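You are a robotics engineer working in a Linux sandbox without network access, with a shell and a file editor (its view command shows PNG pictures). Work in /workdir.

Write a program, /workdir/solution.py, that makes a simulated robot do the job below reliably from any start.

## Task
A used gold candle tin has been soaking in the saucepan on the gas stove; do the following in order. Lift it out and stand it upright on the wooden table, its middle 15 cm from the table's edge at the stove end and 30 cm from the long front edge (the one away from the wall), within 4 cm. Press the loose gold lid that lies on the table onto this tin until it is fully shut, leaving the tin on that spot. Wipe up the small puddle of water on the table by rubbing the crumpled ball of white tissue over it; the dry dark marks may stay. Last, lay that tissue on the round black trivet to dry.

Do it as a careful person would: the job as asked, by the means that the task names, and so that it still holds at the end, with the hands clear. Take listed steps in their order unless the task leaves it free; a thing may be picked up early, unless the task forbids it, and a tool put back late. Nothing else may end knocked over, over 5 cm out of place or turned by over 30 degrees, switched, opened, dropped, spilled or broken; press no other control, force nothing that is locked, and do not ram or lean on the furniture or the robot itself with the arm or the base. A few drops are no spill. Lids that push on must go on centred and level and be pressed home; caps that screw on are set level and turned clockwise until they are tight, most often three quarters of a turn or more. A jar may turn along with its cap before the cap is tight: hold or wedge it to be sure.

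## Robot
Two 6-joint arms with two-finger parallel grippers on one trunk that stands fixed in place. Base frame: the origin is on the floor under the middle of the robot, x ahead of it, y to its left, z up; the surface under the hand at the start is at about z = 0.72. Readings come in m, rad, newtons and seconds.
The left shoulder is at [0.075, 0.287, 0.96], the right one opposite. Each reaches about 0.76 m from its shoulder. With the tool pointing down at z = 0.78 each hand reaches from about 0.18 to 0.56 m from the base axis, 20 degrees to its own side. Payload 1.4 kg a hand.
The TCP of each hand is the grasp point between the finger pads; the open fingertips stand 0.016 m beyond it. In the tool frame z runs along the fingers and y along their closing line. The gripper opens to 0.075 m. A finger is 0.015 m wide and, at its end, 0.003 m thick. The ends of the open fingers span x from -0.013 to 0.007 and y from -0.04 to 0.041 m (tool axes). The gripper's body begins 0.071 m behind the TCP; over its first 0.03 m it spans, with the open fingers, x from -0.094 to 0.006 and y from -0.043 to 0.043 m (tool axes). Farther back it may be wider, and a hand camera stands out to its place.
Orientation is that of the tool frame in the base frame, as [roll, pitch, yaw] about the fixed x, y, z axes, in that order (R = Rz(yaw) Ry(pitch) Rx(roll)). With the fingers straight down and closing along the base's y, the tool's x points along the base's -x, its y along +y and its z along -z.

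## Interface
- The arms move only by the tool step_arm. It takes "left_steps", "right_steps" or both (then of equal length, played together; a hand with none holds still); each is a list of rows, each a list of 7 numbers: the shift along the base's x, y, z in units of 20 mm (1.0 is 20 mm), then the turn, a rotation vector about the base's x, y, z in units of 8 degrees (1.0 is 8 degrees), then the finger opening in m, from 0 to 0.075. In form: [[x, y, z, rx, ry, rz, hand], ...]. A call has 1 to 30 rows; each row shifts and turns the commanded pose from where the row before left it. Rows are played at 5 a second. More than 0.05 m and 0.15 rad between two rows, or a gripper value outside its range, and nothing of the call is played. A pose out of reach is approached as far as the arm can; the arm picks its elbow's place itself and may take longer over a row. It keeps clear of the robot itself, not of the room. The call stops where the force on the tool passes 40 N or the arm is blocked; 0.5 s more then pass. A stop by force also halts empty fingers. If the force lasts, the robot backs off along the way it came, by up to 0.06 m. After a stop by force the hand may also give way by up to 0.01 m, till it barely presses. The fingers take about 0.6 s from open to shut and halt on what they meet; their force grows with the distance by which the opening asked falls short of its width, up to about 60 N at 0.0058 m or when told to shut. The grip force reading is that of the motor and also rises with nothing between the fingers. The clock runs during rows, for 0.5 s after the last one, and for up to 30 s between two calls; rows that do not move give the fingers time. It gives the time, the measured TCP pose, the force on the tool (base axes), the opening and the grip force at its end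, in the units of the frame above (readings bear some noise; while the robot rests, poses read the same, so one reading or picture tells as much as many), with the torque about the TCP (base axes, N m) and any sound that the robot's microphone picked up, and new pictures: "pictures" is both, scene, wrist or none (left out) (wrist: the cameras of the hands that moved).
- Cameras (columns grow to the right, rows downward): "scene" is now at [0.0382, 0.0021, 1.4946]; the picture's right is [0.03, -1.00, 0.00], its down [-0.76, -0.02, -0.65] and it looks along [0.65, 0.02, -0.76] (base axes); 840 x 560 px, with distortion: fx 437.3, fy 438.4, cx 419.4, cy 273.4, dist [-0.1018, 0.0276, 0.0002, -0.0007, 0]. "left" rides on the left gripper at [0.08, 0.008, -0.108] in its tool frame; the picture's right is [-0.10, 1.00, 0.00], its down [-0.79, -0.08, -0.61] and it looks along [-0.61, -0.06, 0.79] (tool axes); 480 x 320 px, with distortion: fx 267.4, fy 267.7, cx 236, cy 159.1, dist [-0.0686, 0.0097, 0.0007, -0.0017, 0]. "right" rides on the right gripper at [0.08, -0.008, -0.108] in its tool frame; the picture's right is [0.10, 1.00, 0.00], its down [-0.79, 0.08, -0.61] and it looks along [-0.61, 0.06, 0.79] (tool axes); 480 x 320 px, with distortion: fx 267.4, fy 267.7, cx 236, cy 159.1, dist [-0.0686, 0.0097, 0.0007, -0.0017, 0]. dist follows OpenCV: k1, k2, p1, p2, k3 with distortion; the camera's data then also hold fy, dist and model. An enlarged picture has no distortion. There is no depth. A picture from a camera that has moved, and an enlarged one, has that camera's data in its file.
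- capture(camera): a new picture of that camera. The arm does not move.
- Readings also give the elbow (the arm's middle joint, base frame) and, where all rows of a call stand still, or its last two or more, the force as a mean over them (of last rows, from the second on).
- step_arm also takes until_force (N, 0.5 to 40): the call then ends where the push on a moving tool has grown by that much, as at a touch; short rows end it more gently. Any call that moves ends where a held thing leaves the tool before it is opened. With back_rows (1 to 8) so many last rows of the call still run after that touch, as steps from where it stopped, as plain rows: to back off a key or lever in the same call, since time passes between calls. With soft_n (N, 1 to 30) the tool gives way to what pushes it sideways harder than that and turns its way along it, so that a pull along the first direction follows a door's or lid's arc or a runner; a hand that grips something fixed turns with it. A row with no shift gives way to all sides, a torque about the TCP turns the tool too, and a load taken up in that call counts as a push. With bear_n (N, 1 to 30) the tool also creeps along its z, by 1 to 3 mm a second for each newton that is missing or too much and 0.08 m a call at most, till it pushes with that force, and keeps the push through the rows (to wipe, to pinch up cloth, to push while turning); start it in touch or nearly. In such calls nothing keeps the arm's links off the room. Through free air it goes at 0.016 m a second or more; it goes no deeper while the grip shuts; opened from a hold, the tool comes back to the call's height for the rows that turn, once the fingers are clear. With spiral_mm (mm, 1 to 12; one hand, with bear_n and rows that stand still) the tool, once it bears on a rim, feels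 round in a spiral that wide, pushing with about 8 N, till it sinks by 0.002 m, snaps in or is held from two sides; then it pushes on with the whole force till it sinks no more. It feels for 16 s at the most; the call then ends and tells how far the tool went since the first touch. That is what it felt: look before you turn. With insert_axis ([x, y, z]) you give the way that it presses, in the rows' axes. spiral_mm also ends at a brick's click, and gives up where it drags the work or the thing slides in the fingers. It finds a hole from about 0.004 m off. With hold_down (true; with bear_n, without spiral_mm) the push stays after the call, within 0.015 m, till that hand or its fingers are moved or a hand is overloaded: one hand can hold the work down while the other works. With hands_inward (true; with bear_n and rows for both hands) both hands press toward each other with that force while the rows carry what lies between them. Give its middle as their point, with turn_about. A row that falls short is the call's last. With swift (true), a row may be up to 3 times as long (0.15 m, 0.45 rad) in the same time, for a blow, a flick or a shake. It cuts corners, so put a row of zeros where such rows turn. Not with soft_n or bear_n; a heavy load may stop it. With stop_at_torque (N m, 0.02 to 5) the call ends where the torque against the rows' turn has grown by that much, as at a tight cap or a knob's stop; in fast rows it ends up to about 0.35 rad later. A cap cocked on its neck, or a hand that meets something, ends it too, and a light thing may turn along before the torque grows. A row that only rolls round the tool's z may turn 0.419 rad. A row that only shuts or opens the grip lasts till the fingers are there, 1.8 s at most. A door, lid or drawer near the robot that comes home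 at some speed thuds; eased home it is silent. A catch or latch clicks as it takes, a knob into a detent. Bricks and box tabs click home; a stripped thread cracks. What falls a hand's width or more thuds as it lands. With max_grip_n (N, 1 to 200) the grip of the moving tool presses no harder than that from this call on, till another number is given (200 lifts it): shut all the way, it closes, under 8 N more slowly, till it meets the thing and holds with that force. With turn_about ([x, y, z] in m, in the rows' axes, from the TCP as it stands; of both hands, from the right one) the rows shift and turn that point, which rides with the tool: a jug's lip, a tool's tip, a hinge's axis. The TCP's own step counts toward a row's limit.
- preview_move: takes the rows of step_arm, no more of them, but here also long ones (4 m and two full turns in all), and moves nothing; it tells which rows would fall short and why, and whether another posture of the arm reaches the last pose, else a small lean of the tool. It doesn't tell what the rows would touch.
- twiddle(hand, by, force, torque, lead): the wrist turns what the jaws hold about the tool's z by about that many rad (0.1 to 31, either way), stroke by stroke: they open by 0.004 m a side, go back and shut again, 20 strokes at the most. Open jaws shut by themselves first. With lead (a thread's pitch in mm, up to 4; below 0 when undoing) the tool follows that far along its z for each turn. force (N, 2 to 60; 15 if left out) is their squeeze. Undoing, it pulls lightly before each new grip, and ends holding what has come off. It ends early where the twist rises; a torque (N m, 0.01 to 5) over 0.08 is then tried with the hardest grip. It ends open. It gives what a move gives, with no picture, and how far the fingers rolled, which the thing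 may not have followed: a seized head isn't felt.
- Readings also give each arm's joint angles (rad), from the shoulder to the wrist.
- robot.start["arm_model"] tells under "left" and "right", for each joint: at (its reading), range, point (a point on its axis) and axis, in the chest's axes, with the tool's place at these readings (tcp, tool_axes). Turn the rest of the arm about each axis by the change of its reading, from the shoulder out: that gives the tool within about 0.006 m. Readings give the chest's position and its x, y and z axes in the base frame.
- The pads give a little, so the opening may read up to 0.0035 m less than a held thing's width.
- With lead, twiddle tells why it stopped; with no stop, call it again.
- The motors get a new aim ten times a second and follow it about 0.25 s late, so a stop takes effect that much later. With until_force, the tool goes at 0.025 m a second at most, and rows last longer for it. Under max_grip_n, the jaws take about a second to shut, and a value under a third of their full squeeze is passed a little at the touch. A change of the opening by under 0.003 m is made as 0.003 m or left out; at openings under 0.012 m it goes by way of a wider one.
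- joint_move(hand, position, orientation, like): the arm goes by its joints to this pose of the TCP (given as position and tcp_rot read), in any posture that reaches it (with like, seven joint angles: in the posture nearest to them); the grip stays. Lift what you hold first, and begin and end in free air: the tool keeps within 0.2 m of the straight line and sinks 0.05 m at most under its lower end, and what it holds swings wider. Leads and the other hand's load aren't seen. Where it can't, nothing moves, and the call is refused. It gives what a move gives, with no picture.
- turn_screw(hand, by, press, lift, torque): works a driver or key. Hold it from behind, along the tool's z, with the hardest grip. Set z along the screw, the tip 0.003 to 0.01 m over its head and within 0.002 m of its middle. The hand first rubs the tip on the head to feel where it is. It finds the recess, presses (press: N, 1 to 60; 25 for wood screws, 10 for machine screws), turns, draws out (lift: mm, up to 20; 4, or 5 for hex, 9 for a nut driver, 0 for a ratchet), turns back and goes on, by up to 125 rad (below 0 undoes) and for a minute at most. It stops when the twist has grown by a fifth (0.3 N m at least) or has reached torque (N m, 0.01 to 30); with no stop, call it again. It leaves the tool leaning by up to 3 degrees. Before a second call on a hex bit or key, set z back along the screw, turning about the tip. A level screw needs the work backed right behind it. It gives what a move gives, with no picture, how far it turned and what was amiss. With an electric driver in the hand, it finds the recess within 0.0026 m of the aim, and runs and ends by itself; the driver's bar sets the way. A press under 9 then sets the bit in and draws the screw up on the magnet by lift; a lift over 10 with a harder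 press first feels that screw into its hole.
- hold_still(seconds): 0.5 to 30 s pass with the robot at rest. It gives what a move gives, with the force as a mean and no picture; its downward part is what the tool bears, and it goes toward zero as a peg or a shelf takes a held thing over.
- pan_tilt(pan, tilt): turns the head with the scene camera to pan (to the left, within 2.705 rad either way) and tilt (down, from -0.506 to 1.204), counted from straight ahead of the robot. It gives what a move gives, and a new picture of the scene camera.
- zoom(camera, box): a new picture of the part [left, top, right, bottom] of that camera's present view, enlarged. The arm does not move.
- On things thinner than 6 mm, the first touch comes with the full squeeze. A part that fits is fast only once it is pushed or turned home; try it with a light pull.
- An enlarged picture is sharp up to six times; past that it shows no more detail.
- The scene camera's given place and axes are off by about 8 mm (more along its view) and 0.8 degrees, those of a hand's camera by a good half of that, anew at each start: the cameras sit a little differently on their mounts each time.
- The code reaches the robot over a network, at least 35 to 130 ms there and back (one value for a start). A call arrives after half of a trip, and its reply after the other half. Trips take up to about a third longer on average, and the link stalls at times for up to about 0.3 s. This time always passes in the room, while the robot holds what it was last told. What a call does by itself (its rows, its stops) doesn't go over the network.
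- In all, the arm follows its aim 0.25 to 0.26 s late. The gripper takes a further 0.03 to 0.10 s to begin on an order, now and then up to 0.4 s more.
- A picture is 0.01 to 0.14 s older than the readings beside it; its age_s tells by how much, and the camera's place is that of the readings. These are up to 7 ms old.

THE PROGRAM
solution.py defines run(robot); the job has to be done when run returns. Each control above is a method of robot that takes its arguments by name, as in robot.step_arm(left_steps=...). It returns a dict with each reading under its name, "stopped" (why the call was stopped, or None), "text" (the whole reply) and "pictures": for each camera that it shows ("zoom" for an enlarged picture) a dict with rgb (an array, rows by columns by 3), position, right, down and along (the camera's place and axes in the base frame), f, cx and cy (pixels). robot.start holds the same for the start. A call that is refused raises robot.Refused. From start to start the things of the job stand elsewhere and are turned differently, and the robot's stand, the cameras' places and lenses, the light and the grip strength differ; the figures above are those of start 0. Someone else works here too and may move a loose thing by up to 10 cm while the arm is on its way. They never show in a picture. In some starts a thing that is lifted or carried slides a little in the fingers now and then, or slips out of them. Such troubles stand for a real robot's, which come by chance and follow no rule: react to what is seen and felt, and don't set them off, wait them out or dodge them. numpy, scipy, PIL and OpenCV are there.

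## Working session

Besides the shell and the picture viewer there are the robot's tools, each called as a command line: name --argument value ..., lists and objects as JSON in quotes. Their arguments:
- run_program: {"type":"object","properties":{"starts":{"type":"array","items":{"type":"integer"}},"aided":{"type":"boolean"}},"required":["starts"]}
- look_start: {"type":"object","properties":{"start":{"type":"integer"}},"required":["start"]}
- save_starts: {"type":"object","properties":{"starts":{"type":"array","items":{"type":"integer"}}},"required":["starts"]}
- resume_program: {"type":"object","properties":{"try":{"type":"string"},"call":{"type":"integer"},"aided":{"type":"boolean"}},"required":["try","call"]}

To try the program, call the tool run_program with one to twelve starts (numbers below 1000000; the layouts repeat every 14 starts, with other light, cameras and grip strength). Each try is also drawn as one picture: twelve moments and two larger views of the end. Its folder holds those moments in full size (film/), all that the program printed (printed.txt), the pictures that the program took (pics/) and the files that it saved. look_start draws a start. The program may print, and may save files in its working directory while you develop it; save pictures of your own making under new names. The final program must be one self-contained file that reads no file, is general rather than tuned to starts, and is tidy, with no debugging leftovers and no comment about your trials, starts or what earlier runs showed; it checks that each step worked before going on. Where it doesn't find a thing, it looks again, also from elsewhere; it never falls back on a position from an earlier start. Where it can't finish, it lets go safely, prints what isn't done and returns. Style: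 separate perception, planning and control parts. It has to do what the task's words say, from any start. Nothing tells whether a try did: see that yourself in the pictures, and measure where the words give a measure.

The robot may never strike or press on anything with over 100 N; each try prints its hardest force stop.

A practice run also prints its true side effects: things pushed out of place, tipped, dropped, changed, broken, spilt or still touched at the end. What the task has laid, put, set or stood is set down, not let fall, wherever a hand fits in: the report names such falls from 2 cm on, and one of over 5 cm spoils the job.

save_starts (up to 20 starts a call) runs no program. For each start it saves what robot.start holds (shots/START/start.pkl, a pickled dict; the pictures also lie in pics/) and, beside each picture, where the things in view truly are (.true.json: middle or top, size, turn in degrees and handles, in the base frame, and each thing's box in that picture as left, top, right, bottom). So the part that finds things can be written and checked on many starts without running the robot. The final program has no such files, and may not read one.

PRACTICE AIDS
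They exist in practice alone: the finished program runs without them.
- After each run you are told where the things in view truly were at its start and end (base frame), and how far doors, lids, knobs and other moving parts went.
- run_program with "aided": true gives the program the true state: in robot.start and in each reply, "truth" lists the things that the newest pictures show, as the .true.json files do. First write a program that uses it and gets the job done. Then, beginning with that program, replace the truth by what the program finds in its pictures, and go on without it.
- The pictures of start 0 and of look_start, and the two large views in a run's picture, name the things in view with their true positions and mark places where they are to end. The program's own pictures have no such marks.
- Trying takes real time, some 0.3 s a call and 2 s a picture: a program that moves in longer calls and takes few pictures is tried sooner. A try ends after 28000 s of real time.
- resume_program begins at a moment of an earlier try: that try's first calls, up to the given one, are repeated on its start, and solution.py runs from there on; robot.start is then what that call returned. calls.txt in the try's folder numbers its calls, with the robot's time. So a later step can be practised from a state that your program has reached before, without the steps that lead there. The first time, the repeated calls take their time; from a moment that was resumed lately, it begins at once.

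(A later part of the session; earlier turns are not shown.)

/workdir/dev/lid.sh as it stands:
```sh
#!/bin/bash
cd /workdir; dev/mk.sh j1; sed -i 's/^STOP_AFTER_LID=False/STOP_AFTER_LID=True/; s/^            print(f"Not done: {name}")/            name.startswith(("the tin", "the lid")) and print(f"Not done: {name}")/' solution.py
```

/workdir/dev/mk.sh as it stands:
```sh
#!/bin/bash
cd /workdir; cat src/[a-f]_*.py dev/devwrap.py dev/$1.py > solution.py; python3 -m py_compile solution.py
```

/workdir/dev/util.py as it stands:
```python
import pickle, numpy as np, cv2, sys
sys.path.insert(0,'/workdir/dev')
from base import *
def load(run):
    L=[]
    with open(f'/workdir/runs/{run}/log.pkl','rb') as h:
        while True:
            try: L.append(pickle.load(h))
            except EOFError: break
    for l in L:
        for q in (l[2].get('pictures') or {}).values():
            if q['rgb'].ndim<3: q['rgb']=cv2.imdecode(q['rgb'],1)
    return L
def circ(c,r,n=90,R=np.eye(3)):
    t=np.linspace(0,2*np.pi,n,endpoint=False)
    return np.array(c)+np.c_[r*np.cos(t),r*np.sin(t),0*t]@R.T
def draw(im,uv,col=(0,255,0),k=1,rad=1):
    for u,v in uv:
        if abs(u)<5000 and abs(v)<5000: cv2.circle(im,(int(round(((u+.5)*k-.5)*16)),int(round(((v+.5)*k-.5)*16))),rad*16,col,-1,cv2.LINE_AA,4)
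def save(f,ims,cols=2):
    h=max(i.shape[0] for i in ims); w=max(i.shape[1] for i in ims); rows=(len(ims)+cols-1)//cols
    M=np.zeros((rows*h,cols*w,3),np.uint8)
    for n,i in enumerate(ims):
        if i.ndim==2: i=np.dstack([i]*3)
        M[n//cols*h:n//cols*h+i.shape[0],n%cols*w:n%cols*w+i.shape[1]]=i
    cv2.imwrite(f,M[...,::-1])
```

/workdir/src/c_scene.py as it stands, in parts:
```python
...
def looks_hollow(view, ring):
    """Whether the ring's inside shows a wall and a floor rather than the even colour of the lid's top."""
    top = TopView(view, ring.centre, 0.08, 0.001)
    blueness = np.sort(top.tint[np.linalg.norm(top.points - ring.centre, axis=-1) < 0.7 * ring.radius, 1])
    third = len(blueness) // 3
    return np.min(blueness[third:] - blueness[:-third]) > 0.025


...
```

```bash
cd /workdir; cat src/d_kin.py src/e_ctl.py
```

```text
# ----------------------------------------------------------------------------------------------
# Planning
# ----------------------------------------------------------------------------------------------

STANDOFF = 0.085  # from how far back along its fingers a hand takes its first look at a thing


class Kinematics:
    """One arm's six moving joints, from the shoulder to the wrist."""

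    ELBOW = 2

    def __init__(self, model, chest):
        limits = np.array(model["range"])
        self.moving = np.flatnonzero(limits[:, 1] > limits[:, 0])
        self.low, self.high = limits[self.moving].T
        self.zero = np.array(model["at"])[self.moving]
        self.points = np.array(model["point"])[self.moving] + chest
        self.axes = unit(np.array(model["axis"])[self.moving])
        self.tcp = np.array(model["tcp"]) + chest
        self.tool = Rotation.from_matrix(np.array(model["tool_axes"]).T).as_matrix()

    def forward(self, joints):
        """The tool's place and axes, and their change with each joint."""
        rotation, shift, points, axes = np.eye(3), np.zeros(3), [], []
        for point, axis, step in zip(self.points, self.axes, turn(self.axes * (joints - self.zero)[:, None])):
            points.append(rotation @ point + shift)
            axes.append(rotation @ axis)
            rotation = rotation @ step
            shift = points[-1] - rotation @ point
        place = rotation @ self.tcp + shift
        return place, rotation @ self.tool, np.c_[np.cross(axes, place - np.array(points)), axes].T

    def inverse(self, place, axes, seed, margin=-0.03):
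        """Joint angles for the pose that keep the margin from their limits, or None."""
        joints = np.array(seed, float)
        for _ in range(40):
            here, facing, jacobian = self.forward(joints)
            miss = np.r_[place - here, rotvec(axes @ facing.T)]
            if np.abs(miss).max() < 2e-5:
                fits = np.all(joints >= self.low + margin) and np.all(joints <= self.high - margin)
                return joints if fits else None
            step = np.linalg.solve(jacobian.T @ jacobian + 1e-5 * np.eye(6), jacobian.T @ miss)
            joints = np.clip(joints + step / max(1.0, np.abs(step).max() / 0.4), self.low - 0.03, self.high + 0.03)
        return None

    def bearing(self, place):
        """The heading from the shoulder to the place."""
        return float(np.arctan2(*(place - self.points[0])[1::-1]))

    def solve(self, place, axes, margin=0.05):
        """Joint angles for the pose in the elbow-up posture, or None."""
        swing = self.zero[0] + self.axes[0, 2] * (self.bearing(place) - self.bearing(self.points[3]))
        return self.inverse(place, axes, [swing, 0.7, 1.5, 0.6, np.pi / 2, 0.0], margin)

    def within_reach(self, place, axes):
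        """The place, drawn back toward the shoulder as far as it takes to leave the elbow bent."""
        for back in np.arange(0, 0.15, 0.005):
            nearer = place - back * heading(self.bearing(place))
            joints = self.solve(nearer, axes, 0.0)
            if joints is not None and joints[self.ELBOW] > 0.25:
                return nearer
        return place


def hand_outline():
    """Points on the open fingers, and on the gripper's body and camera, in the tool frame."""
    share = np.linspace(0, 1, 9)[:, None]
    fingers = [np.array(tip) * (1 - share) + np.array(base) * share
               for tip, base in (((0.007, 0.041, 0.016), (0.007, 0.06, -0.071)),
                                 ((-0.007, 0.041, 0.016), (-0.094, 0.08, -0.071)))]
    body = [(x, y, -0.071) for x in np.linspace(-0.094, 0.006, 5) for y in np.linspace(0, 0.075, 4)]
    stalk = [(x, 0.015, -0.101) for x in np.linspace(0.006, 0.089, 7)]
    camera = [(x, y, z) for x, z in ((0.07, -0.095), (0.089, -0.101), (0.102, -0.119)) for y in (0.0, 0.02)]
    return [np.r_[half, half * [1, -1, 1]] for half in (np.vstack(fingers), np.array(body + stalk + camera))]


class Obstacles:
    """What stands in the hand's way, as upright columns given by their tops."""

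    FINGERS, BODY = hand_outline()

    def __init__(self, tops):
        self.tops = np.vstack([np.zeros((1, 3))] + list(tops))

    def clearance(self, place, axes):
        """How far the hand in this pose stays from the columns, and its body from the table."""
        body = place + self.BODY @ axes.T
        apart = np.r_[body, place + self.FINGERS @ axes.T][:, None] - self.tops[
            np.linalg.norm((self.tops - place)[:, :2], axis=1) < 0.19]
        apart[..., 2] = np.maximum(apart[..., 2], 0)
        return float(np.linalg.norm(apart, axis=-1).min(initial=body[:, 2].min() - TABLE_Z))


def disc(centre, radius):
    """Points that fill a level disc."""
    return np.vstack([Ring(centre, UP, r).points(int(r / 0.0015) + 3) for r in np.arange(radius, 0, -0.012)])


def pan_tops(pan):
    reaches = np.arange(HANDLE_END, PAN_RADIUS, -0.008)[:, None]
    half_width = np.minimum(HANDLE_HALF_WIDTH, 0.5 * (HANDLE_END - reaches)) * np.cross(UP, pan.handle)
    return np.vstack([Ring(pan.rim.centre, UP, PAN_RADIUS + r).points(72) for r in (-0.005, 0.005)]
                     + [pan.rim.centre + pan.handle * reaches + side * half_width for side in (-1, 0, 1)])


def obstacles_in(scene, others, without=None):
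    """The pan, the trivet, the clutter and the other rings; the clutter round one place is left out."""
    clutter = find_clutter(scene.top, scene.table)
    rings = list(others) + ([scene.trivet] if scene.trivet else [])
    if without is not None:
        clutter = clutter[np.linalg.norm((clutter - without)[:, :2], axis=1) > 0.055]
    return Obstacles([clutter + UP * 0.015, pan_tops(scene.pan)] + [disc(ring.centre, ring.radius) for ring in rings])


def best_yaw(kinematics, obstacles, place, top, tilt):
    """The cost and heading of the best way to come to the place with this tilt, and to rise to the height top."""
    bearing = kinematics.bearing(place)
    if kinematics.solve(at_height(place, top), tool_axes(bearing, tilt)) is None:
        return np.inf, bearing
    options = []
    for swing in np.radians(np.arange(-85, 86, 5)):
        axes = tool_axes(bearing + swing, tilt)
        clearance = min(obstacles.clearance(place - back * axes[:, 2], axes) for back in (0.0, STANDOFF / 2, STANDOFF))
        cramp = max(0.0, (0.022 - clearance) / 0.006) ** 2 + max(0.0, (0.01 - clearance) / 0.002) ** 2
        options.append((cramp + (swing / 0.6) ** 2, bearing + swing))
    best = np.inf, bearing
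    for cost, yaw in sorted(options):
        if cost >= best[0]:
            break
        low, high = (kinematics.solve(at_height(place, z), tool_axes(yaw, tilt)) for z in (place[2] - 0.01, top))
        if low is not None and high is not None and high[kinematics.ELBOW] > 0.35:
            best = min(best, (cost + max(0.0, (1.1 - low[kinematics.ELBOW]) / 0.2) ** 2, yaw))
    return best


def plan_postures(kinematics, obstacles, places, top, least_tilt=np.radians(20)):
    """One tilt and a heading for each place: clear of things, and short of the arm's full stretch."""
    best = np.inf, None, None
    for tilt in np.arange(least_tilt, np.radians(53), np.radians(2)):
        if (tilt / 0.4) ** 2 < best[0]:
            costs, yaws = zip(*(best_yaw(kinematics, obstacles, place, top, tilt) for place in places))
            if sum(costs) + (tilt / 0.4) ** 2 < best[0]:
                best = sum(costs) + (tilt / 0.4) ** 2, tilt, yaws
    if best[1] is None:
        raise Setback(f"the hand does not reach {places[0].round(2)}")
    return best[1:]


def grip_pose(kind, ring, yaw, tilt):
    """The tool's place and axes with the pads on both sides of the thing."""
    axes = align(UP, ring.normal) @ tool_axes(yaw, tilt)
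    return ring.centre - kind.sink * ring.normal - kind.lead * axes[:, 2], axes


def carrying_pose(held, centre, normal, yaw):
    """The tool's place and axes that bring the held ring (tool frame) to this centre and normal."""
    axes = tool_axes(yaw, angle_between(held.normal, -UP))
    axes = align(axes @ held.normal, normal) @ axes
    return centre - axes @ held.centre, axes


def free_places(kinematics, scene, obstacles, farthest):
    """Dry places on the table, a hand's width apart and up to that far from the shoulder, the roomiest first."""
    places = np.array([at_height(kinematics.points[0], TABLE_Z) + reach * heading(yaw)
                       for reach in np.arange(0.32, farthest, 0.015) for yaw in np.arange(-1.2, 1.2, 0.04)])
    places = places[scene.table.holds(places, 0.08)]
    taken = np.vstack([obstacles.tops] + [patch.points[::4] for patch in find_water(scene.top, scene.table, 0.0003)])
    room = np.linalg.norm((places[:, None] - taken)[..., :2], axis=-1).min(1)
    chosen = []
    for place in places[np.argsort(-room)]:
        if all(flat_distance(place, other) > 0.06 for other in chosen):
            chosen.append(place)
    return chosen


def spiral(middle, inner, outer, turns):
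    """A level way that winds round the middle from one radius to another."""
    shares = np.linspace(0, 1, 12 * turns + 1)
    return np.array([middle + (inner + share * (outer - inner)) * heading(2 * np.pi * turns * share)
                     for share in shares])


def stroke(start, yaw, rubbed, table, rings, length=0.075):
    """A straight way from the start onto wood that is not rubbed yet, on which the tissue trails the fingers."""
    def merit(way):
        fresh = np.linalg.norm(way[:, None] - np.vstack(rubbed), axis=-1).min(1)
        room = min(flat_distance(way[-1], ring.centre) - ring.radius for ring in rings)
        return np.minimum(fresh, 0.05).mean() + min(room - 0.06, 0.0) - 0.1 * ~table.holds(way[-1], 0.06)

    steps = np.linspace(0, length, 10)[:, None]
    return max((start - steps * heading(yaw + swing) for swing in np.radians(np.arange(-80, 81, 10))), key=merit)


def wettest(film):
    """The place where the tissue covers the most of the film."""
    points = film.points[::len(film.points) // 500 + 1]
    near = np.linalg.norm(points[:, None] - points, axis=-1) < 0.02
    return points[near[near.sum(1).argmax()]].mean(0)


def keep_off(points, rings, margin):
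    """The points, moved as far as needed to stay a margin outside the rings."""
    for ring in rings:
        away = (points - ring.centre) * [1, 1, 0]
        points = points + unit(away) * np.maximum(ring.radius + margin - np.linalg.norm(away, axis=1), 0)[:, None]
    return points


# ----------------------------------------------------------------------------------------------
# Control
# ----------------------------------------------------------------------------------------------

class Link:
    """The robot's controls, remembering the newest readings."""

    def __init__(self, robot):
        self.robot = robot
        self.readings = robot.start
        self.sounds = ""

    def call(self, control, **arguments):
        try:
            reply = getattr(self.robot, control)(**arguments)
        except self.robot.Refused as refusal:
            raise Setback(f"{control} was refused: {refusal}") from refusal
        self.sounds += str(reply.get("heard") or "")
        if "left_position" in reply:
            self.readings = reply
        return reply


class Arm:
    """One soft arm. Each joint trails its aim by a friction band, which is learnt and made up for."""

    ROW_SHIFT, ROW_TURN = 0.02, np.radians(8)
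    BAND = np.array([0.002, 0.014, 0.010, 0.009, 0.003, 0.002])
    STIFFNESS = np.array([80.0, 80.0, 80.0, 40.0, 20.0, 20.0])
    LEAST_STEP = np.array([0.0004, 0.0008, 0.0012, 0.0015, 0.0015, 0.002])

    def __init__(self, link, side):
        self.link, self.side = link, side
        start = link.readings
        self.kinematics = Kinematics(start["arm_model"][side], np.array(start["chest position"]))
        self.aim = self.pose()
        self.sag, self.band = np.zeros(6), self.BAND.copy()
        self.opening = OPEN
        place, axes = self.pose()
        camera = View(start["pictures"][side])
        self.lens = start["pictures"][side]
        self.camera_place, self.camera_axes = (camera.position - place) @ axes, camera.axes @ axes
        self.calibrated = False

    def read(self, name):
        return np.array(self.link.readings[f"{self.side}_{name}"], float)

    def pose(self):
        return self.read("position"), Rotation.from_euler("xyz", self.read("tcp_rot")).as_matrix()

    def gap(self):
        return float(self.read("finger_gap"))

    def joints(self):
        read = self.read("joint angles")[self.kinematics.moving]
        matched = self.kinematics.inverse(*self.pose(), read)
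        return read if matched is None else matched

    def play(self, aims, **options):
        """Plays one row for each aimed pose; tells why the arm stopped, if it did."""
        rows = []
        for place, axes in aims:
            shift, swing = place - self.aim[0], rotvec(axes @ self.aim[1].T)
            parts = int(max(np.linalg.norm(shift) / 0.045, np.linalg.norm(swing) / 0.14)) + 1
            row = np.r_[shift / self.ROW_SHIFT, swing / self.ROW_TURN] / parts
            rows += [row.tolist() + [self.opening]] * parts
            self.aim = place, axes
        for first in range(0, len(rows), 30):
            reply = self.link.call("step_arm", **{f"{self.side}_steps": rows[first:first + 30]}, **options)
            if reply["stopped"]:
                self.aim, self.sag = self.pose(), np.zeros(6)
                return reply["stopped"]
        return None

    def move(self, place, axes, speed=0.12, straight=True, free=True):
        """Takes the tool to the pose, on a straight line or else by the shortest way of its joints."""
        here, facing = self.pose()
        start = self.joints()
        goal = self.kinematics.inverse(place, axes, start) if straight else self.kinematics.solve(place, axes, 0.0)
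        if goal is None:
            raise Setback(f"the {self.side} hand does not reach {place.round(3)}")
        swing = rotvec(axes @ facing.T)
        count = int(max(np.linalg.norm(place - here), 0.2 * np.linalg.norm(swing)) / (0.2 * speed)) + 1
        shares = np.linspace(0, 1, count + 1 + (count > 2))
        if count > 2:
            shares = 0.5 * shares + 0.25 * (1 - np.cos(np.pi * shares))
        path = [start]
        for share in shares[1:]:
            point = start + share * (goal - start)
            if straight:
                exact = self.kinematics.inverse(here + share * (place - here), turn(share * swing) @ facing, point)
                point = point if exact is None else exact
            path.append(point)
        return self.follow(path, free)

    def trace(self, corners, axes, speed):
        """Takes the tool through the places at an even speed without a halt."""
        corners = np.vstack([self.pose()[0], corners])
        lengths = np.r_[0, np.cumsum(np.linalg.norm(np.diff(corners, axis=0), axis=1))]
        stops = np.linspace(0, lengths[-1], int(lengths[-1] / (0.2 * speed)) + 2)[1:]
        path = [self.joints()]
        for place in np.stack([np.interp(stops, lengths, column) for column in corners.T], -1):
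            path.append(self.kinematics.inverse(place, axes, path[-1]))
            if path[-1] is None:
                raise Setback(f"the {self.side} hand does not reach {place.round(3)}")
        return self.follow(path, False)

    def follow(self, path, free):
        """Plays the joint angles, each joint led by its friction; a move in free air teaches that friction."""
        steps = np.diff(path, axis=0)
        ways = np.sign(steps) * (np.abs(steps) * len(steps) > self.LEAST_STEP)
        aims = np.array(path) + self.sag + self.band * np.vstack([ways[:1], ways])
        stopped = self.play([self.kinematics.forward(aim)[:2] for aim in aims])
        if free and not stopped:
            self.learn_friction(aims[-1], path[0], ways[-1], steps[-1] * len(steps))
        return stopped

    def learn_friction(self, aim, start, ways, pace):
        reached = self.joints()
        surprise = aim - reached - self.sag - self.band * ways
        slid = ((reached - start) * ways > 0.003) & (np.abs(pace) > 0.003)
        short = (surprise * ways > 0) & (ways != 0)
        surprise = np.clip(surprise, -0.03, 0.03) * np.where(slid, 1.0, 0.5 * short)
        self.sag += 0.35 * surprise
        self.band = np.clip(self.band + 0.1 * surprise * ways, 0.3 * self.BAND, 2.5 * self.BAND)

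    def go(self, place, axes, speed=0.12, straight=True, within=None):
        """A move through free air; with within, it is trimmed until the tool reads that near."""
        for _ in range(4):
            stopped = self.move(place, axes, speed, straight)
            if stopped:
                raise Setback(f"the {self.side} arm stopped: {stopped}")
            if within is None or np.linalg.norm(self.pose()[0] - place) < within:
                return

    def lift(self, height, speed=0.05):
        """Straight up; where the arm is too short for that, the last part leans back toward the shoulder."""
        place, axes = self.pose()
        top = self.kinematics.within_reach(place + height * UP, axes)
        if flat_distance(top, place) > 0.004:
            self.go(self.kinematics.within_reach(place + 0.7 * height * UP, axes), axes, speed)
        self.go(top, axes, speed)

    def touch_down(self, depth):
        """Lowers the tool in small steps until it rests on something, and takes the load off it."""
        start, axes = self.pose()
        heights, unloaded = [start[2]], self.read("ft_force")[2]
        for drop in np.arange(0.008, depth + 0.016, 0.004):
            stopped = self.move(start - UP * drop, axes, 0.03, free=False)
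            heights.append(self.pose()[0][2])
            if stopped:
                raise Setback(f"the {self.side} arm stopped: {stopped}")
            lag = heights[-1] - (start[2] - drop)
            stalled = len(heights) > 3 and heights[-4] - heights[-1] < 0.003 and lag > 0.008
            if stalled or (self.read("ft_force")[2] - unloaded > 12 and lag > 0.005):
                self.relax()
                return
        raise Setback(f"the {self.side} hand felt nothing under it")

    def bearing_aim(self, joints, force):
        """The aim with which the tool, resting on something at these joints, pushes with the force."""
        torques = self.kinematics.forward(joints)[2][:3].T @ force
        stretch = torques / self.STIFFNESS
        return self.kinematics.forward(joints + self.sag + stretch + np.clip(stretch, -self.band, self.band))[:2]

    def relax(self):
        """Takes the load off the joints without moving the tool."""
        self.play([self.kinematics.forward(self.joints() + self.sag)[:2]])

    def fingers(self, opening, **options):
        self.opening = opening
        self.play([self.aim] * 4, **options)
        return self.gap()

    def mounted(self, picture):
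        place, axes = self.pose()
        return View(picture, place + axes @ self.camera_place, self.camera_axes @ axes.T)

    def look(self, points=None, margin=0.3):
        """The hand camera's picture, enlarged round the points if any are given."""
        if points is None:
            return self.mounted(self.link.call("capture", camera=self.side)["pictures"][self.side])
        box = self.mounted(self.lens).box_around(points, margin)
        return self.mounted(self.link.call("zoom", camera=self.side, box=box)["pictures"]["zoom"])

    def calibrate_camera(self):
        """Finds how the hand camera sits on its mount, from the open fingertips."""
        place, axes = self.pose()
        corners = np.array([[x, y, TIP[2]] for x in (0.02, -0.016) for y in (-0.058, 0.058)])
        view = self.look(place + corners @ axes.T, 0.0)
        view.position, view.axes = self.camera_place, self.camera_axes
        found = camera_from_fingertips(view, self.gap())
        if found is not None and np.linalg.norm(found - self.camera_place) < 0.018:
            self.camera_place, self.calibrated = found, True
        return self.calibrated
```

```bash
cd /workdir; cat src/f_job.py
```

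```text
class Hand(Arm):
    """An arm's skills. Its offset leads from the scene camera's places to the arm's own readings."""

    LANDING_CREEP = 0.005  # how far the soft arm stretches out as its load comes to rest

    def __init__(self, link, side, rest, safe_z):
        super().__init__(link, side)
        self.rest, self.safe_z = rest, safe_z
        self.offset = np.zeros(3)
        self.origin = None  # the pose at which the load would be put back
        self.lost_at = None  # where the hand was when a carry was last broken off

    def rise(self):
        height = self.safe_z - self.pose()[0][2]
        if height > 0.01:
            self.lift(height, 0.1)

    def cross_over(self, place, axes, speed=0.2):
        """Up to the safe height, and across to above the place."""
        self.rise()
        above = self.kinematics.within_reach(at_height(place, max(place[2], self.safe_z)), axes)
        self.go(above, axes, speed, straight=False)

    def travel(self, place, axes, speed=0.2):
        self.cross_over(place, axes, speed)
        if place[2] < self.safe_z:
            self.go(place, axes)

    def park(self):
        if np.linalg.norm(self.pose()[0] - self.rest[0]) > 0.03:
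            self.travel(*self.rest)

    def check_camera(self, scene, obstacles):
        """Shows the open fingertips to the hand camera in front of bare wood."""
        for background in [] if self.calibrated else free_places(self.kinematics, scene, obstacles, 0.58)[:3]:
            yaw = self.kinematics.bearing(background)
            place, axes = background - 0.1 * heading(yaw) + 0.1 * UP, tool_axes(yaw, np.radians(20))
            if self.kinematics.solve(at_height(place, self.safe_z), axes) is not None \
                    and obstacles.clearance(place, axes) > 0.025:
                self.travel(place, axes)
                if self.calibrate_camera():
                    return

    def sight(self, kind, ring, doubt, lean, least, view=None):
        """The ring as the hand camera sees it near the expected one."""
        view = view or self.look(Ring(ring.centre, ring.normal, ring.radius + doubt).points(12), 0.12)
        found = fit_ring(view, kind.edges(view, ring.centre), ring, doubt, doubt, lean)
        if found.support < least:
            raise Setback(f"the {kind.name} is not where the {self.side} hand expects it")
        return found

    def sight_held(self, kind, held, doubt=0.006, view=None):
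        """The held thing's ring in the tool frame, after whatever it has slid."""
        self.feel(kind)
        pose = self.pose()
        try:
            held = self.sight(kind, held.in_base(*pose), doubt, 0.08, 0.3, view).in_tool(*pose)
        except Setback:
            if kind is LID:
                raise
        if self.calibrated and kind is LID:
            held.centre[1] = 0.0  # the fingers centre a lid more exactly than its outline shows
        return held

    def feel(self, kind):
        if abs(self.gap() - kind.width + 0.0015) > 0.004:
            raise Setback(f"the {kind.name} is not between the fingers")

    def feel_tissue(self):
        if not 0.0003 < self.gap() < 0.006:
            raise Setback("the tissue is not between the fingers")

    def approach(self, kind, seen, yaw, tilt, lean=0.08):
        """Goes to look at a thing that the scene camera saw, and gives its ring."""
        axes = tool_axes(yaw, tilt)
        self.travel(seen.centre - STANDOFF * axes[:, 2], axes)
        ring = self.sight(kind, seen, 0.035, lean, 0.45)
        self.offset = ring.centre - seen.centre
        return ring

    def grip(self, kind, ring, yaw, tilt):
        """Looks and moves in turn until the fingers are round the thing, grips it and gives its ring as it stood."""
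        for height in (0.04, 0.025, 0.025, 0.025, 0.025):
            place, axes = grip_pose(kind, ring, yaw, tilt)
            self.go(place + ring.normal * (height - (place - ring.centre) @ ring.normal), axes, 0.06)
            ring = self.sight(kind, ring, 0.008, 0.03, 0.45)
            sideways = (ring.centre - self.pose()[0]) @ axes[:, 1]
            if height < 0.03 and abs(sideways) < 0.3 * (OPEN - kind.width):
                break
        place, axes = grip_pose(kind, ring, yaw, tilt)
        self.go(place, axes, 0.02, within=0.004)
        if np.linalg.norm(self.pose()[0] - place) > 0.006:
            raise Setback(f"the fingers do not get round the {kind.name}")
        self.fingers(0.0, max_grip_n=25)
        self.feel(kind)
        self.origin = self.pose()
        return ring

    def draw_out(self, ring, pan):
        """Takes the gripped ring out from under the pan's handle, if that overhangs it."""
        centre = ring.centre - self.offset
        shift = keep_off(centre[None], [pan.handle_near(centre)], ring.radius + 0.015)[0] - centre
        if shift.any():
            self.lift(0.015)
            place, axes = self.pose()
            self.go(place + shift, axes, 0.04)

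    def set_down(self, place, axes):
        """Lowers the load until it stands, which is due with the tool at this pose, and lets go."""
        if flat_distance(self.pose()[0], place) > 0.02:
            self.travel(place + UP * 0.022, axes, 0.12)
        else:
            self.go(place + UP * min(0.022, self.pose()[0][2] - place[2]), axes, 0.08)
        self.touch_down(0.045)
        self.release()

    def release(self, opening=OPEN):
        self.fingers(opening)
        self.origin = None
        self.lift(0.045)

    def clear(self):
        """Puts what the hand still holds back where it was taken, and parks the hand."""
        if self.origin is not None:
            origin, self.origin = self.origin, None
            self.lost_at = self.pose()[0]
            if self.fingers(self.opening) > 0.0003:
                self.set_down(*origin)
        if self.opening < OPEN:
            self.fingers(OPEN)
        self.park()

    def give_up(self):
        """Leaves the hand empty and out of the way, as far as that can be done."""
        for _ in range(2):
            with suppress(Setback):
                return self.clear()


# ----------------------------------------------------------------------------------------------
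# The job
# ----------------------------------------------------------------------------------------------

def known(*places):
    return [place for place in places if place is not None]


class Job:
    """Looks at the work place, does the first step that is not done yet, and looks again."""

    TRIES = 5
    SEATING_TILT, PINCHING_TILT, RUBBING_TILT = np.radians([28, 34, 12])
    SOAKING_CIRCLES = (0.004, 0.008, 0.006), (0.008, 0.018, 0.008)  # first radius, last radius and speed
    MOST_STROKES = 4
    STROKE_SPEED = 0.004  # water follows the tissue only when it is drawn this slowly
    FEW_DROPS = 0.00008  # so small an area of water may stay
    HOOKING_TIP = np.radians(12)
    SEATING_PUSH = 0.007  # how far the lid pushes the tin along as it goes on

    def __init__(self, robot):
        self.link = Link(robot)
        self.lookout = Lookout(self.link)
        self.left = Hand(self.link, "left", (np.array([0.26, 0.48, 0.99]), tool_axes(0.35, 0.17)), PAN_RIM_Z + 0.08)
        self.right = Hand(self.link, "right", (np.array([0.24, -0.52, 0.99]), tool_axes(-0.52, 0.17)), TABLE_Z + 0.125)
        self.tin_place = self.lid_place = self.tissue_place = self.trivet = self.puddle = None
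        self.stood = self.lid_taken = self.shut = self.wiped = self.laid = False
        self.missed_pinches = 0
        self.rubbed, self.stroked = [], []

    def next_step(self):
        kind, tin = self.lookout.tin(known(self.tin_place, self.left.lost_at), self.lid_taken)
        self.tin_place = tin.centre
        self.shut &= kind is LIDDED_TIN
        spot = self.lookout.scene.table.spot
        note("tin", kind.name, tin.centre, round(tin.support, 2), "spot", spot, "off", round(flat_distance(tin.centre, spot), 4))
        self.stood = flat_distance(tin.centre, self.goal_for(kind)) < (0.027 if self.lid_taken else 0.02)
        if not self.stood and (self.shut or kind is OPEN_TIN):
            return self.stand_tin, (kind, tin)
        if not self.shut:
            return self.shut_tin, (kind, tin)
        if STOP_AFTER_LID: return None, ()
        self.trivet, _ = self.lookout.trivet()
        tissue = self.lookout.tissue(known(self.tissue_place, spot)[0])
        self.tissue_place = tissue.centre
        note("tissue", tissue.centre, round(tissue.area * 1e4), "trivet", self.trivet.centre)
        if not self.wiped:
            return self.wipe, (tin, tissue)
        from_middle = np.linalg.norm((tissue.points - self.trivet.centre)[:, :2], axis=1)
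        self.laid = np.percentile(from_middle, 90) < TRIVET_RADIUS - 0.01
        return (None, ()) if self.laid else (self.move_tissue, (tin, tissue))

    def goal_for(self, kind):
        """Where the tin's top is to be; the open tin stands short by what the lid will push it on."""
        goal = at_height(self.lookout.scene.table.spot, TABLE_Z + kind.height)
        push = self.SEATING_PUSH if kind is OPEN_TIN else 0.0
        return goal - push * heading(self.right.kinematics.bearing(goal))

    def stand_tin(self, kind, seen):
        """Takes the tin from wherever it stands to its spot."""
        hand, scene, goal = self.left, self.lookout.scene, self.goal_for(kind)
        obstacles = obstacles_in(scene, [], seen.centre)
        tilt, (yaw, goal_yaw) = plan_postures(hand.kinematics, obstacles,
                                              [place - 0.01 * UP for place in (seen.centre, goal)], hand.safe_z)
        note("plan", np.degrees([tilt, yaw, goal_yaw]))
        hand.check_camera(scene, obstacles_in(scene, [seen]))
        ring = hand.grip(kind, hand.approach(kind, seen, yaw, tilt), yaw, tilt)
        held = ring.in_tool(*hand.pose())
        hand.draw_out(ring, scene.pan)
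        hand.rise()
        held = hand.sight_held(kind, held)
        self.tin_place = goal
        goal = goal + hand.offset - hand.LANDING_CREEP * heading(goal_yaw)
        upright = turn(UP * (goal_yaw - yaw)) @ ring.normal
        place, axes = carrying_pose(held, goal, upright, goal_yaw)
        hand.travel(place + UP * 0.035, axes, 0.12)
        hand.origin = place, axes
        hand.set_down(*carrying_pose(hand.sight_held(kind, held), goal, upright, goal_yaw))

    def shut_tin(self, kind, tin):
        hand = self.right
        seen = self.lookout.lid(known(self.lid_place, hand.lost_at, tin.centre)) if kind is OPEN_TIN else tin
        scene, self.lid_place = self.lookout.scene, seen.centre
        obstacles = obstacles_in(scene, [tin] if kind is OPEN_TIN else [], seen.centre)
        tilt, (yaw,) = plan_postures(hand.kinematics, obstacles, [seen.centre], hand.safe_z, self.SEATING_TILT)
        note("plan", np.degrees([tilt, yaw]), seen.centre)
        hand.check_camera(scene, obstacles_in(scene, [tin, seen]))
        lid = hand.approach(LID, seen, yaw, tilt, 0.08 if kind is OPEN_TIN else 0.3)
        if kind is OPEN_TIN or angle_between(lid.normal, UP) > np.radians(7):
            lid = hand.grip(LID, lid, yaw, tilt)
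            held = lid.in_tool(*hand.pose())
            self.lid_taken = True
            hand.draw_out(lid, scene.pan)
            if tilt > self.SEATING_TILT + np.radians(3):
                held = self.regrip_lid(held, lid.normal, scene, obstacles).in_tool(*hand.pose())
            hand.lift(0.03)
            rim = Ring(at_height(tin.centre, TABLE_Z + TIN_HEIGHT) + hand.offset, UP, RIM_RADIUS)
            lid = self.seat_lid(hand.sight_held(LID, held), rim, hand.kinematics.bearing(rim.centre))
        self.press_lid(lid)

    def regrip_lid(self, held, normal, scene, obstacles):
        """A lid gripped far out is held edge-on to the camera: it is set down nearer and gripped more steeply."""
        hand = self.right
        place = free_places(hand.kinematics, scene, obstacles, 0.44)[0] + LID_HEIGHT * UP
        tilt, (yaw,) = plan_postures(hand.kinematics, obstacles, [place], hand.safe_z, self.SEATING_TILT)
        note("regrip", place, np.degrees([tilt, yaw]))
        lid, self.lid_place = Ring(place + hand.offset, normal, LID_RADIUS), place
        hand.set_down(*carrying_pose(held, lid.centre, lid.normal, yaw))
        axes = tool_axes(yaw, tilt)
        hand.go(lid.centre - 0.8 * STANDOFF * axes[:, 2], axes)
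        return hand.grip(LID, hand.sight(LID, lid, 0.025, 0.08, 0.5), yaw, tilt)

    def seat_lid(self, held, rim, yaw):
        """Hooks the tipped lid's near edge over the rim, pushes on so that the tin centres itself, and levels it."""
        hand = self.right

        def pose_over(height, ahead=0.0, tip=0.0):
            frame = align(UP, rim.normal) @ turn(UP * yaw)
            normal = frame @ [-np.sin(tip), 0.0, np.cos(tip)]
            return carrying_pose(held, rim.centre + frame @ [ahead, 0.0, height] + LID_HEIGHT * normal, normal, yaw)

        hand.travel(*pose_over(0.05), 0.12)
        for _ in range(3):
            for height, doubt, lean, least in ((0.042, 0.025, 0.05, 0.4), (0.022, 0.003, 0.003, 0.25)):
                hand.go(*pose_over(height), 0.05)
                around = Ring(rim.centre, UP, RIM_RADIUS + doubt / 2)
                view = hand.look(np.r_[around.points(12), held.in_base(*hand.pose()).points(12)], 0.12)
                held = hand.sight_held(LID, held, 0.004, view)
                rim = hand.sight(OPEN_TIN, rim, doubt, lean, least, view)
                note("  seat", height, "rim", rim.centre, np.degrees(rim.normal[:2]).round(1), round(rim.support, 2), "held", held.centre, np.degrees(held.normal[:2]).round(1), round(held.support, 2))
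            hand.go(*pose_over(0.012, -0.008, self.HOOKING_TIP), 0.04)
            hand.go(*pose_over(0.0025, -0.008, self.HOOKING_TIP), 0.02, within=0.0015)
            probe(hand, held, rim, turn(UP * yaw), "hover")
            hand.go(*pose_over(0.002, self.SEATING_PUSH - 0.002, self.HOOKING_TIP), 0.012)
            probe(hand, held, rim, turn(UP * yaw), "hover")
            stopped = hand.move(*pose_over(-0.008, self.SEATING_PUSH), 0.025, free=False)
            lid = hand.sight_held(LID, held).in_base(*hand.pose())
            probe(hand, lid.in_tool(*hand.pose()), rim, turn(UP * yaw), "down")
            if not stopped and (lid.centre - rim.centre) @ rim.normal < LID_HEIGHT - 0.0045:
                hand.offset = rim.centre - at_height(self.tin_place, TABLE_Z + TIN_HEIGHT)
                hand.relax()
                hand.release()
                lid = hand.sight(LID, lid, 0.01, 0.15, 0.45)
                note("released", (lid.centre - rim.centre) @ turn(UP * yaw), np.degrees(angle_between(lid.normal, rim.normal)), lid.support)
                if angle_between(lid.normal, rim.normal) > np.radians(6):
                    raise Setback("the lid sits askew")
                return lid
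            hand.lift(0.015, 0.03)
        raise Setback("the lid does not go over the rim")

    def press_lid(self, lid):
        """Presses the middle of the lid with the shut fingers, harder and harder until it snaps home."""
        hand = self.right
        hand.fingers(0.0, max_grip_n=20)
        axes = tool_axes(hand.kinematics.bearing(lid.centre), np.radians(12))
        hand.go(lid.centre + 0.016 * UP - TIP[2] * axes[:, 2], axes, 0.06, within=0.003)
        hand.touch_down(0.03)
        joints = hand.joints()
        for force in (8, 14, 20, 26, 32):
            if "snap" in self.link.sounds or hand.play([hand.bearing_aim(joints, -force * UP)] * 3):
                break
            note("press", force, hand.pose()[0], hand.read("ft_force"), hand.gap())
        hand.relax()
        hand.lift(0.04)
        self.shut = True

    def pinch_tissue(self, tin, tissue):
        """Pinches the tissue by its near edge, deeper after each miss, so that most of it stays free to soak."""
        hand, scene = self.right, self.lookout.scene
        share = max(0.85 - 0.3 * self.missed_pinches, 0.0)

        def edge(yaw):
            return share * np.percentile((tissue.points - tissue.centre) @ heading(yaw), 3) * heading(yaw)

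        aim = tissue.centre + edge(hand.kinematics.bearing(tissue.centre)) + 0.007 * UP
        tilt, (yaw,) = plan_postures(hand.kinematics, obstacles_in(scene, [tin], tissue.centre), [aim],
                                     hand.safe_z, self.PINCHING_TILT)
        note("plan", np.degrees([tilt, yaw]), "edge", edge(yaw), "offset", hand.offset)
        axes, ahead, aside = tool_axes(yaw, tilt), heading(yaw), heading(yaw + np.pi / 2)
        middle = tissue.centre + hand.offset
        for move, back, up in ((hand.travel, 0.06, 0.075), (hand.go, 0.035, 0.04)):
            move(middle - back * ahead + up * UP, axes)
            seen = tissue_ahead(hand.look(), middle)
            note("  tissue seen", None if seen is None else np.round([(seen - middle) @ ahead * 1e3, (seen - middle) @ aside * 1e3], 1))
            if seen is None or abs((seen - middle) @ aside) > 0.022 or abs((seen - middle) @ ahead) > 0.035:
                raise Setback("the tissue is not where the hand expects it")
            middle = middle + ((seen - middle) @ aside) * aside
        place = middle + edge(yaw) - axes @ TIP
        hand.go(place + 0.008 * UP, axes, 0.05, within=0.004)
        hand.touch_down(0.035)
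        hand.fingers(0.0, max_grip_n=15)
        note("  pinched", hand.pose()[0], ((hand.pose()[0] - place) * 1e3).round(1), hand.gap())
        self.missed_pinches += 1
        hand.feel_tissue()
        hand.origin = hand.pose()
        hand.lift(0.04)
        hand.feel_tissue()
        self.missed_pinches = 0

    def wipe(self, tin, tissue):
        """Soaks the puddle up in slow circles, then strokes over the drops that are still to be seen."""
        hand, table = self.right, self.lookout.scene.table
        self.puddle = self.puddle or self.lookout.puddle()
        self.pinch_tissue(tin, tissue)
        middle = self.tissue_place = self.puddle.centre
        yaw = hand.kinematics.bearing(middle)
        for _ in range(self.MOST_STROKES + 3):
            hand.cross_over(middle + 0.2 * heading(yaw - 1.1), tool_axes(yaw, self.RUBBING_TILT))
            hand.feel_tissue()
            film = self.lookout.film(middle, tin)
            drops = film.away_from(self.stroked, 0.02)
            note("film", round(film.area * 1e4, 1), "of", round(self.puddle.area * 1e4, 1), "share", round(film.share_of(self.puddle), 2), "drops", round(drops.area * 1e4, 1))
            if not self.rubbed or film.share_of(self.puddle) > 0.6:
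                rub = self.drape(middle, yaw, tin)
                for inner, outer, speed in self.SOAKING_CIRCLES:
                    rub(spiral(middle, inner, outer, 3), speed)
                start = self.rubbed[-1][-1]
            elif drops.area > self.FEW_DROPS and len(self.stroked) < self.MOST_STROKES:
                start = wettest(drops)
                rub = self.drape(start, yaw, tin)
                self.link.call("hold_still", seconds=3)
                self.stroked.append(start)
            else:
                self.wiped = True
                return self.lay_tissue()
            rub(stroke(start, yaw, self.rubbed, table, [tin, self.trivet]), self.STROKE_SPEED)
        raise Setback("the puddle is still there")

    def drape(self, water, yaw, tin):
        """Lays the held tissue on the place; gives a function that rubs it along a way at a speed."""
        hand = self.right
        axes, ahead = tool_axes(yaw, self.RUBBING_TILT), heading(yaw)
        lead = TISSUE_LEAD * ahead

        def tool_places(way):
            fingertips = keep_off(keep_off(np.atleast_2d(way) - lead, [self.trivet], 0.02), [tin], 0.05)
            return fingertips + hand.offset - axes @ TIP

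        def rub(way, speed):
            note("  rub", ((way[0] - self.puddle.centre) * 1e3).round(), ((way[-1] - self.puddle.centre) * 1e3).round(), "lead", (lead @ turn(UP * yaw) * 1e3).round(), "offset", hand.offset)
            hand.trace(tool_places(way) + 0.001 * UP, axes, speed)
            tissue_truth(hand, way[-1] + hand.offset)
            hand.origin = hand.pose()
            hand.feel_tissue()
            self.rubbed.append(way)

        start = tool_places(water)[0]
        hand.travel(hand.kinematics.within_reach(start + 0.06 * UP + 0.035 * ahead, axes), axes)
        hand.feel_tissue()
        hand.go(start + (0.003 if self.rubbed else 0.008) * UP, axes, 0.04)
        if not self.rubbed:
            hand.touch_down(0.03)
            hand.offset[2] += hand.pose()[0][2] - start[2]
        fingertips = at_height(start + axes @ TIP, TISSUE_Z + hand.offset[2])
        lead = lead + tissue_aside(hand.look(), fingertips, yaw) * heading(yaw + np.pi / 2)
        tissue_truth(hand, water + hand.offset)
        return rub

    def move_tissue(self, tin, tissue):
        self.pinch_tissue(tin, tissue)
        self.lay_tissue()

    def lay_tissue(self):
        """Lowers the hanging tissue while drawing it across the trivet's bars, and lets go."""
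        hand = self.right
        trivet = self.trivet
        for _ in range(3):
            middle = trivet.centre + hand.offset
            yaw = hand.kinematics.bearing(middle)
            tilt, _ = plan_postures(hand.kinematics, Obstacles([]), [middle + 0.02 * UP], hand.safe_z)
            axes = tool_axes(yaw, tilt)
            hand.cross_over(middle + 0.02 * heading(yaw), axes, 0.15)
            expected, (trivet, across) = trivet, self.lookout.trivet()
            note("  trivet", trivet.centre, round(trivet.support, 2), across, np.degrees(tilt))
            if flat_distance(expected.centre, trivet.centre) < 0.012:
                break
        hand.feel_tissue()
        across = across * np.sign(across @ heading(yaw))
        fingertips = middle - 0.008 * heading(yaw) - axes @ TIP
        hand.go(hand.kinematics.within_reach(fingertips + 0.015 * across + 0.06 * UP, axes), axes, 0.06)
        hand.go(fingertips - 0.025 * across + 0.006 * UP, axes, 0.04, within=0.004)
        self.tissue_place = trivet.centre
        hand.release(0.03)
        tissue_truth(hand, middle)

    def undone(self):
        """The steps that are not known to be done."""
        steps = (("the tin stands on its spot", self.stood), ("the lid is shut", self.shut),
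                 ("the puddle is wiped up", self.wiped), ("the tissue lies on the trivet", self.laid))
        return [name for name, done in steps if not done]

    def run(self):
        tries = Counter()
        while max(tries.values(), default=0) <= self.TRIES:
            step = self.next_step
            try:
                self.left.clear()
                self.right.clear()
                step, arguments = self.next_step()
                if step is None or tries[step] == self.TRIES:
                    break
                step(*arguments)
            except Setback as setback:
                print(f"Setback: {setback}")
                note("Setback", setback)
            tries[step] += 1
        for hand in (self.left, self.right):
            hand.give_up()
        for name in self.undone():
            print(f"Not done: {name}")


def run(robot):
    Job(robot).run()
```

```bash
cd /workdir; cat dev/devwrap.py dev/j1.py dev/rs.py dev/show.py dev/fl.py; ls runs | tail -30
```

```text
# ---- development only ----
import pickle as _pk
class _Log:
    def __init__(s,robot):
        s.r=robot; s.start=robot.start; s.Refused=robot.Refused; s.n=0; s.truth={}; s._t(robot.start)
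        _pk.dump(('start',{},robot.start),open('log.pkl','wb'))
    def _t(s,o):
        for t in o.get('truth',[]) or []:
            if t['name']=='tin lid' and abs(t['size'][0]-0.071)>1e-4: continue
            s.truth[t['name']]=t
    def __getattr__(s,name):
        f=getattr(s.r,name)
        def g(**kw):
            out=f(**kw); s.n+=1; s._t(out)
            with open('log.pkl','ab') as h: _pk.dump((name,kw,dict(out,pictures={c:dict(q,rgb=cv2.imencode('.jpg',np.asarray(q['rgb']),[1,96,cv2.IMWRITE_JPEG_SAMPLING_FACTOR,cv2.IMWRITE_JPEG_SAMPLING_FACTOR_444])[1]) for c,q in (out.get('pictures') or {}).items()})),h)
            if out.get('stopped'): print(s.n,'STOPPED',out['stopped'])
            for l in out.get('text','').split('\n'):
                if 'sound' in l or 'hear' in l or 'micro' in l: print(s.n,l)
            return out
        return g
np.set_printoptions(linewidth=200,suppress=True,precision=4)
def note(*a):
    print(_b.n,'t=%.0f'%_job.link.readings['time'],*a,file=open('notes.txt','a'))
    if a[0] in('end',): print(_b.n,*a)
STOP_AFTER_LID=False
def tissue_truth(hand,aim):
    if _b.truth.get('crumpled tissue'):
        hand.look(); t=_b.truth['crumpled tissue']; F=turn(UP*hand.kinematics.bearing(aim)); note('    tissue-tcp',((t['centre']-hand.pose()[0])@F*1e3).round(),'-aim',((t['centre']-aim)@F*1e3).round(),'open',t['lies_open'],'z',hand.pose()[0][2],hand.gap())
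def probe(hand,held,rim,F,tag):
    l=held.in_base(*hand.pose()); est=(l.centre-l.normal*LID_HEIGHT-rim.centre)@(align(UP,rim.normal)@F)*1e3
    if 'used tin' in _b.truth:
        if tag=='hover': hand.look(np.r_[rim.points(12),l.points(12)],0.15)
        a,t=_b.truth['tin lid'],_b.truth['used tin']
        note('   ',tag,'est',est.round(1),'true',((np.array(a['centre'])-t['centre']-UP*0.033)@F*1e3).round(1),'tilt',a['tilt'],t['tilt'],'tin',t['centre'][:2],'lean',np.degrees(angle_between(l.normal,rim.normal)).round(1),'sup',round(held.support,2))
    else: note('   ',tag,'est',est.round(1))
_s=Hand.sight
def _sight(self,kind,ring,doubt,lean,least,view=None):
    f=_s(self,kind,ring,doubt,lean,0,view)
    if view is None or f.support<least: note('  sight',kind.name,f.centre,np.degrees(f.normal[:2]).round(1),'sup',round(f.support,2),'moved',((f.centre-ring.centre)*1e3).round(1),'tool',(f.in_tool(*self.pose()).centre*1e3).round(1))
    if f.support<least: raise Setback(f"the {kind.name} is not where the {self.side} hand expects it")
    return f
Hand.sight=_sight
_c=Arm.calibrate_camera
def _cal(self):
    o=self.camera_place; r=_c(self); note('calib',self.side,r,((self.camera_place-o)*1e3).round(1)); return r
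Arm.calibrate_camera=_cal
def run(robot):
    global _b,_job
    _b=_Log(robot); _job=Job(_b); _job.run(); note('end',len(_job.rubbed),_job.link.sounds)
exec(open('/workdir/dev/j1.py').read())
import os,types
def _load(run):
    L=[]
    with open(f'/workdir/runs/{run}/log.pkl','rb') as h:
        while True:
            try: L.append(_pk.load(h))
            except EOFError: return L
def resume(robot,chain,offset):
    global _b,_job
    L=[]
    for run,call in chain:
        l=_load(run); L=(L+l[1:] if L else l)[:call+1]
    _b=_Log(robot); _b.start=L[0][2]
    for l in L: _b._t(l[2])
    job=_job=Job(_b); job.link.readings=[l[2] for l in L if 'left_position' in l[2]][-1]
    for h in (job.left,job.right):
        p,R=h.aim
        for name,kw,o in L:
            for r in kw.get(h.side+'_steps',[]):
                p=p+np.array(r[:3])*.02; R=turn(np.array(r[3:6])*np.radians(8))@R; h.opening=r[6]
        h.aim=p,R
    job.right.offset=np.array(offset)
    pic=[l for l in L if l[0]=='pan_tilt'][0][2]['pictures']['scene']; pic['rgb']=cv2.imdecode(pic['rgb'],1)
    lo=job.lookout; lo.link=types.SimpleNamespace(call=lambda *a,**k:{'pictures':{'scene':pic}}); job.puddle=lo.puddle(); lo.link=job.link; job.trivet=lo.scene.trivet
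    return job
import sys
from util import *
# show.py run cols width n...   (n: call numbers, or a:b for a range)
L=load(sys.argv[1]); cols,w=int(sys.argv[2]),int(sys.argv[3]); ims=[]; ns=[]
for a in sys.argv[4:] or ['0:']:
    ns+=list(range(len(L)))[slice(*[int(x) if x else None for x in a.split(':')])] if ':' in a else [int(a)]
for n in ns:
    for c,p in (L[n][2].get('pictures') or {}).items():
        im=cv2.resize(p['rgb'],(w,w*2//3),interpolation=cv2.INTER_AREA); cv2.putText(im,str(n),(4,16),0,0.55,(0,255,0),1); ims.append(im)
save('/workdir/dev/a.png',ims,cols)
from wet import *
# fl.py cols runs...
cols=int(sys.argv[1]); ims=[]
for r in sys.argv[2:]:
    r,_,sel=r.partition('/'); L=load(r); ls=[l for l in open(f'../runs/{r}/notes.txt') if ' film ' in l]
    for l in [ls[int(k)] for k in sel.split(',')] if sel else ls:
        p=L[int(l.split()[0])][2]['pictures']['zoom']; v=View(p)
        ims.append(wetpic(p,f'{r[-3:]} {l.split()[1]} {l.split()[3]}',c=v.on_level(v.size/2,.72)+[0.01,0,0],half=0.125,size=1600//cols))
    if not sel: ims+=[ims[0]*0]*(-len(ims)%cols)
save('a.png',ims,cols)
038_start18
038_start32
039_start41
039_start42
039_start43
039_start44
039_start45
039_start46
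039_start47
039_start48
039_start49
039_start50
039_start51
039_start52
040_start44
040_start45
040_start48
040_start50
041_start53
041_start54
041_start55
041_start56
041_start57
041_start58
041_start59
041_start60
041_start61
041_start62
041_start63
041_start64
```

```bash
cd /workdir; sed -i 's/blueness\[:-third\]) > 0.025/blueness[:-third]) > 0.035/' src/c_scene.py; dev/lid.sh
```

```text
(no output)
```

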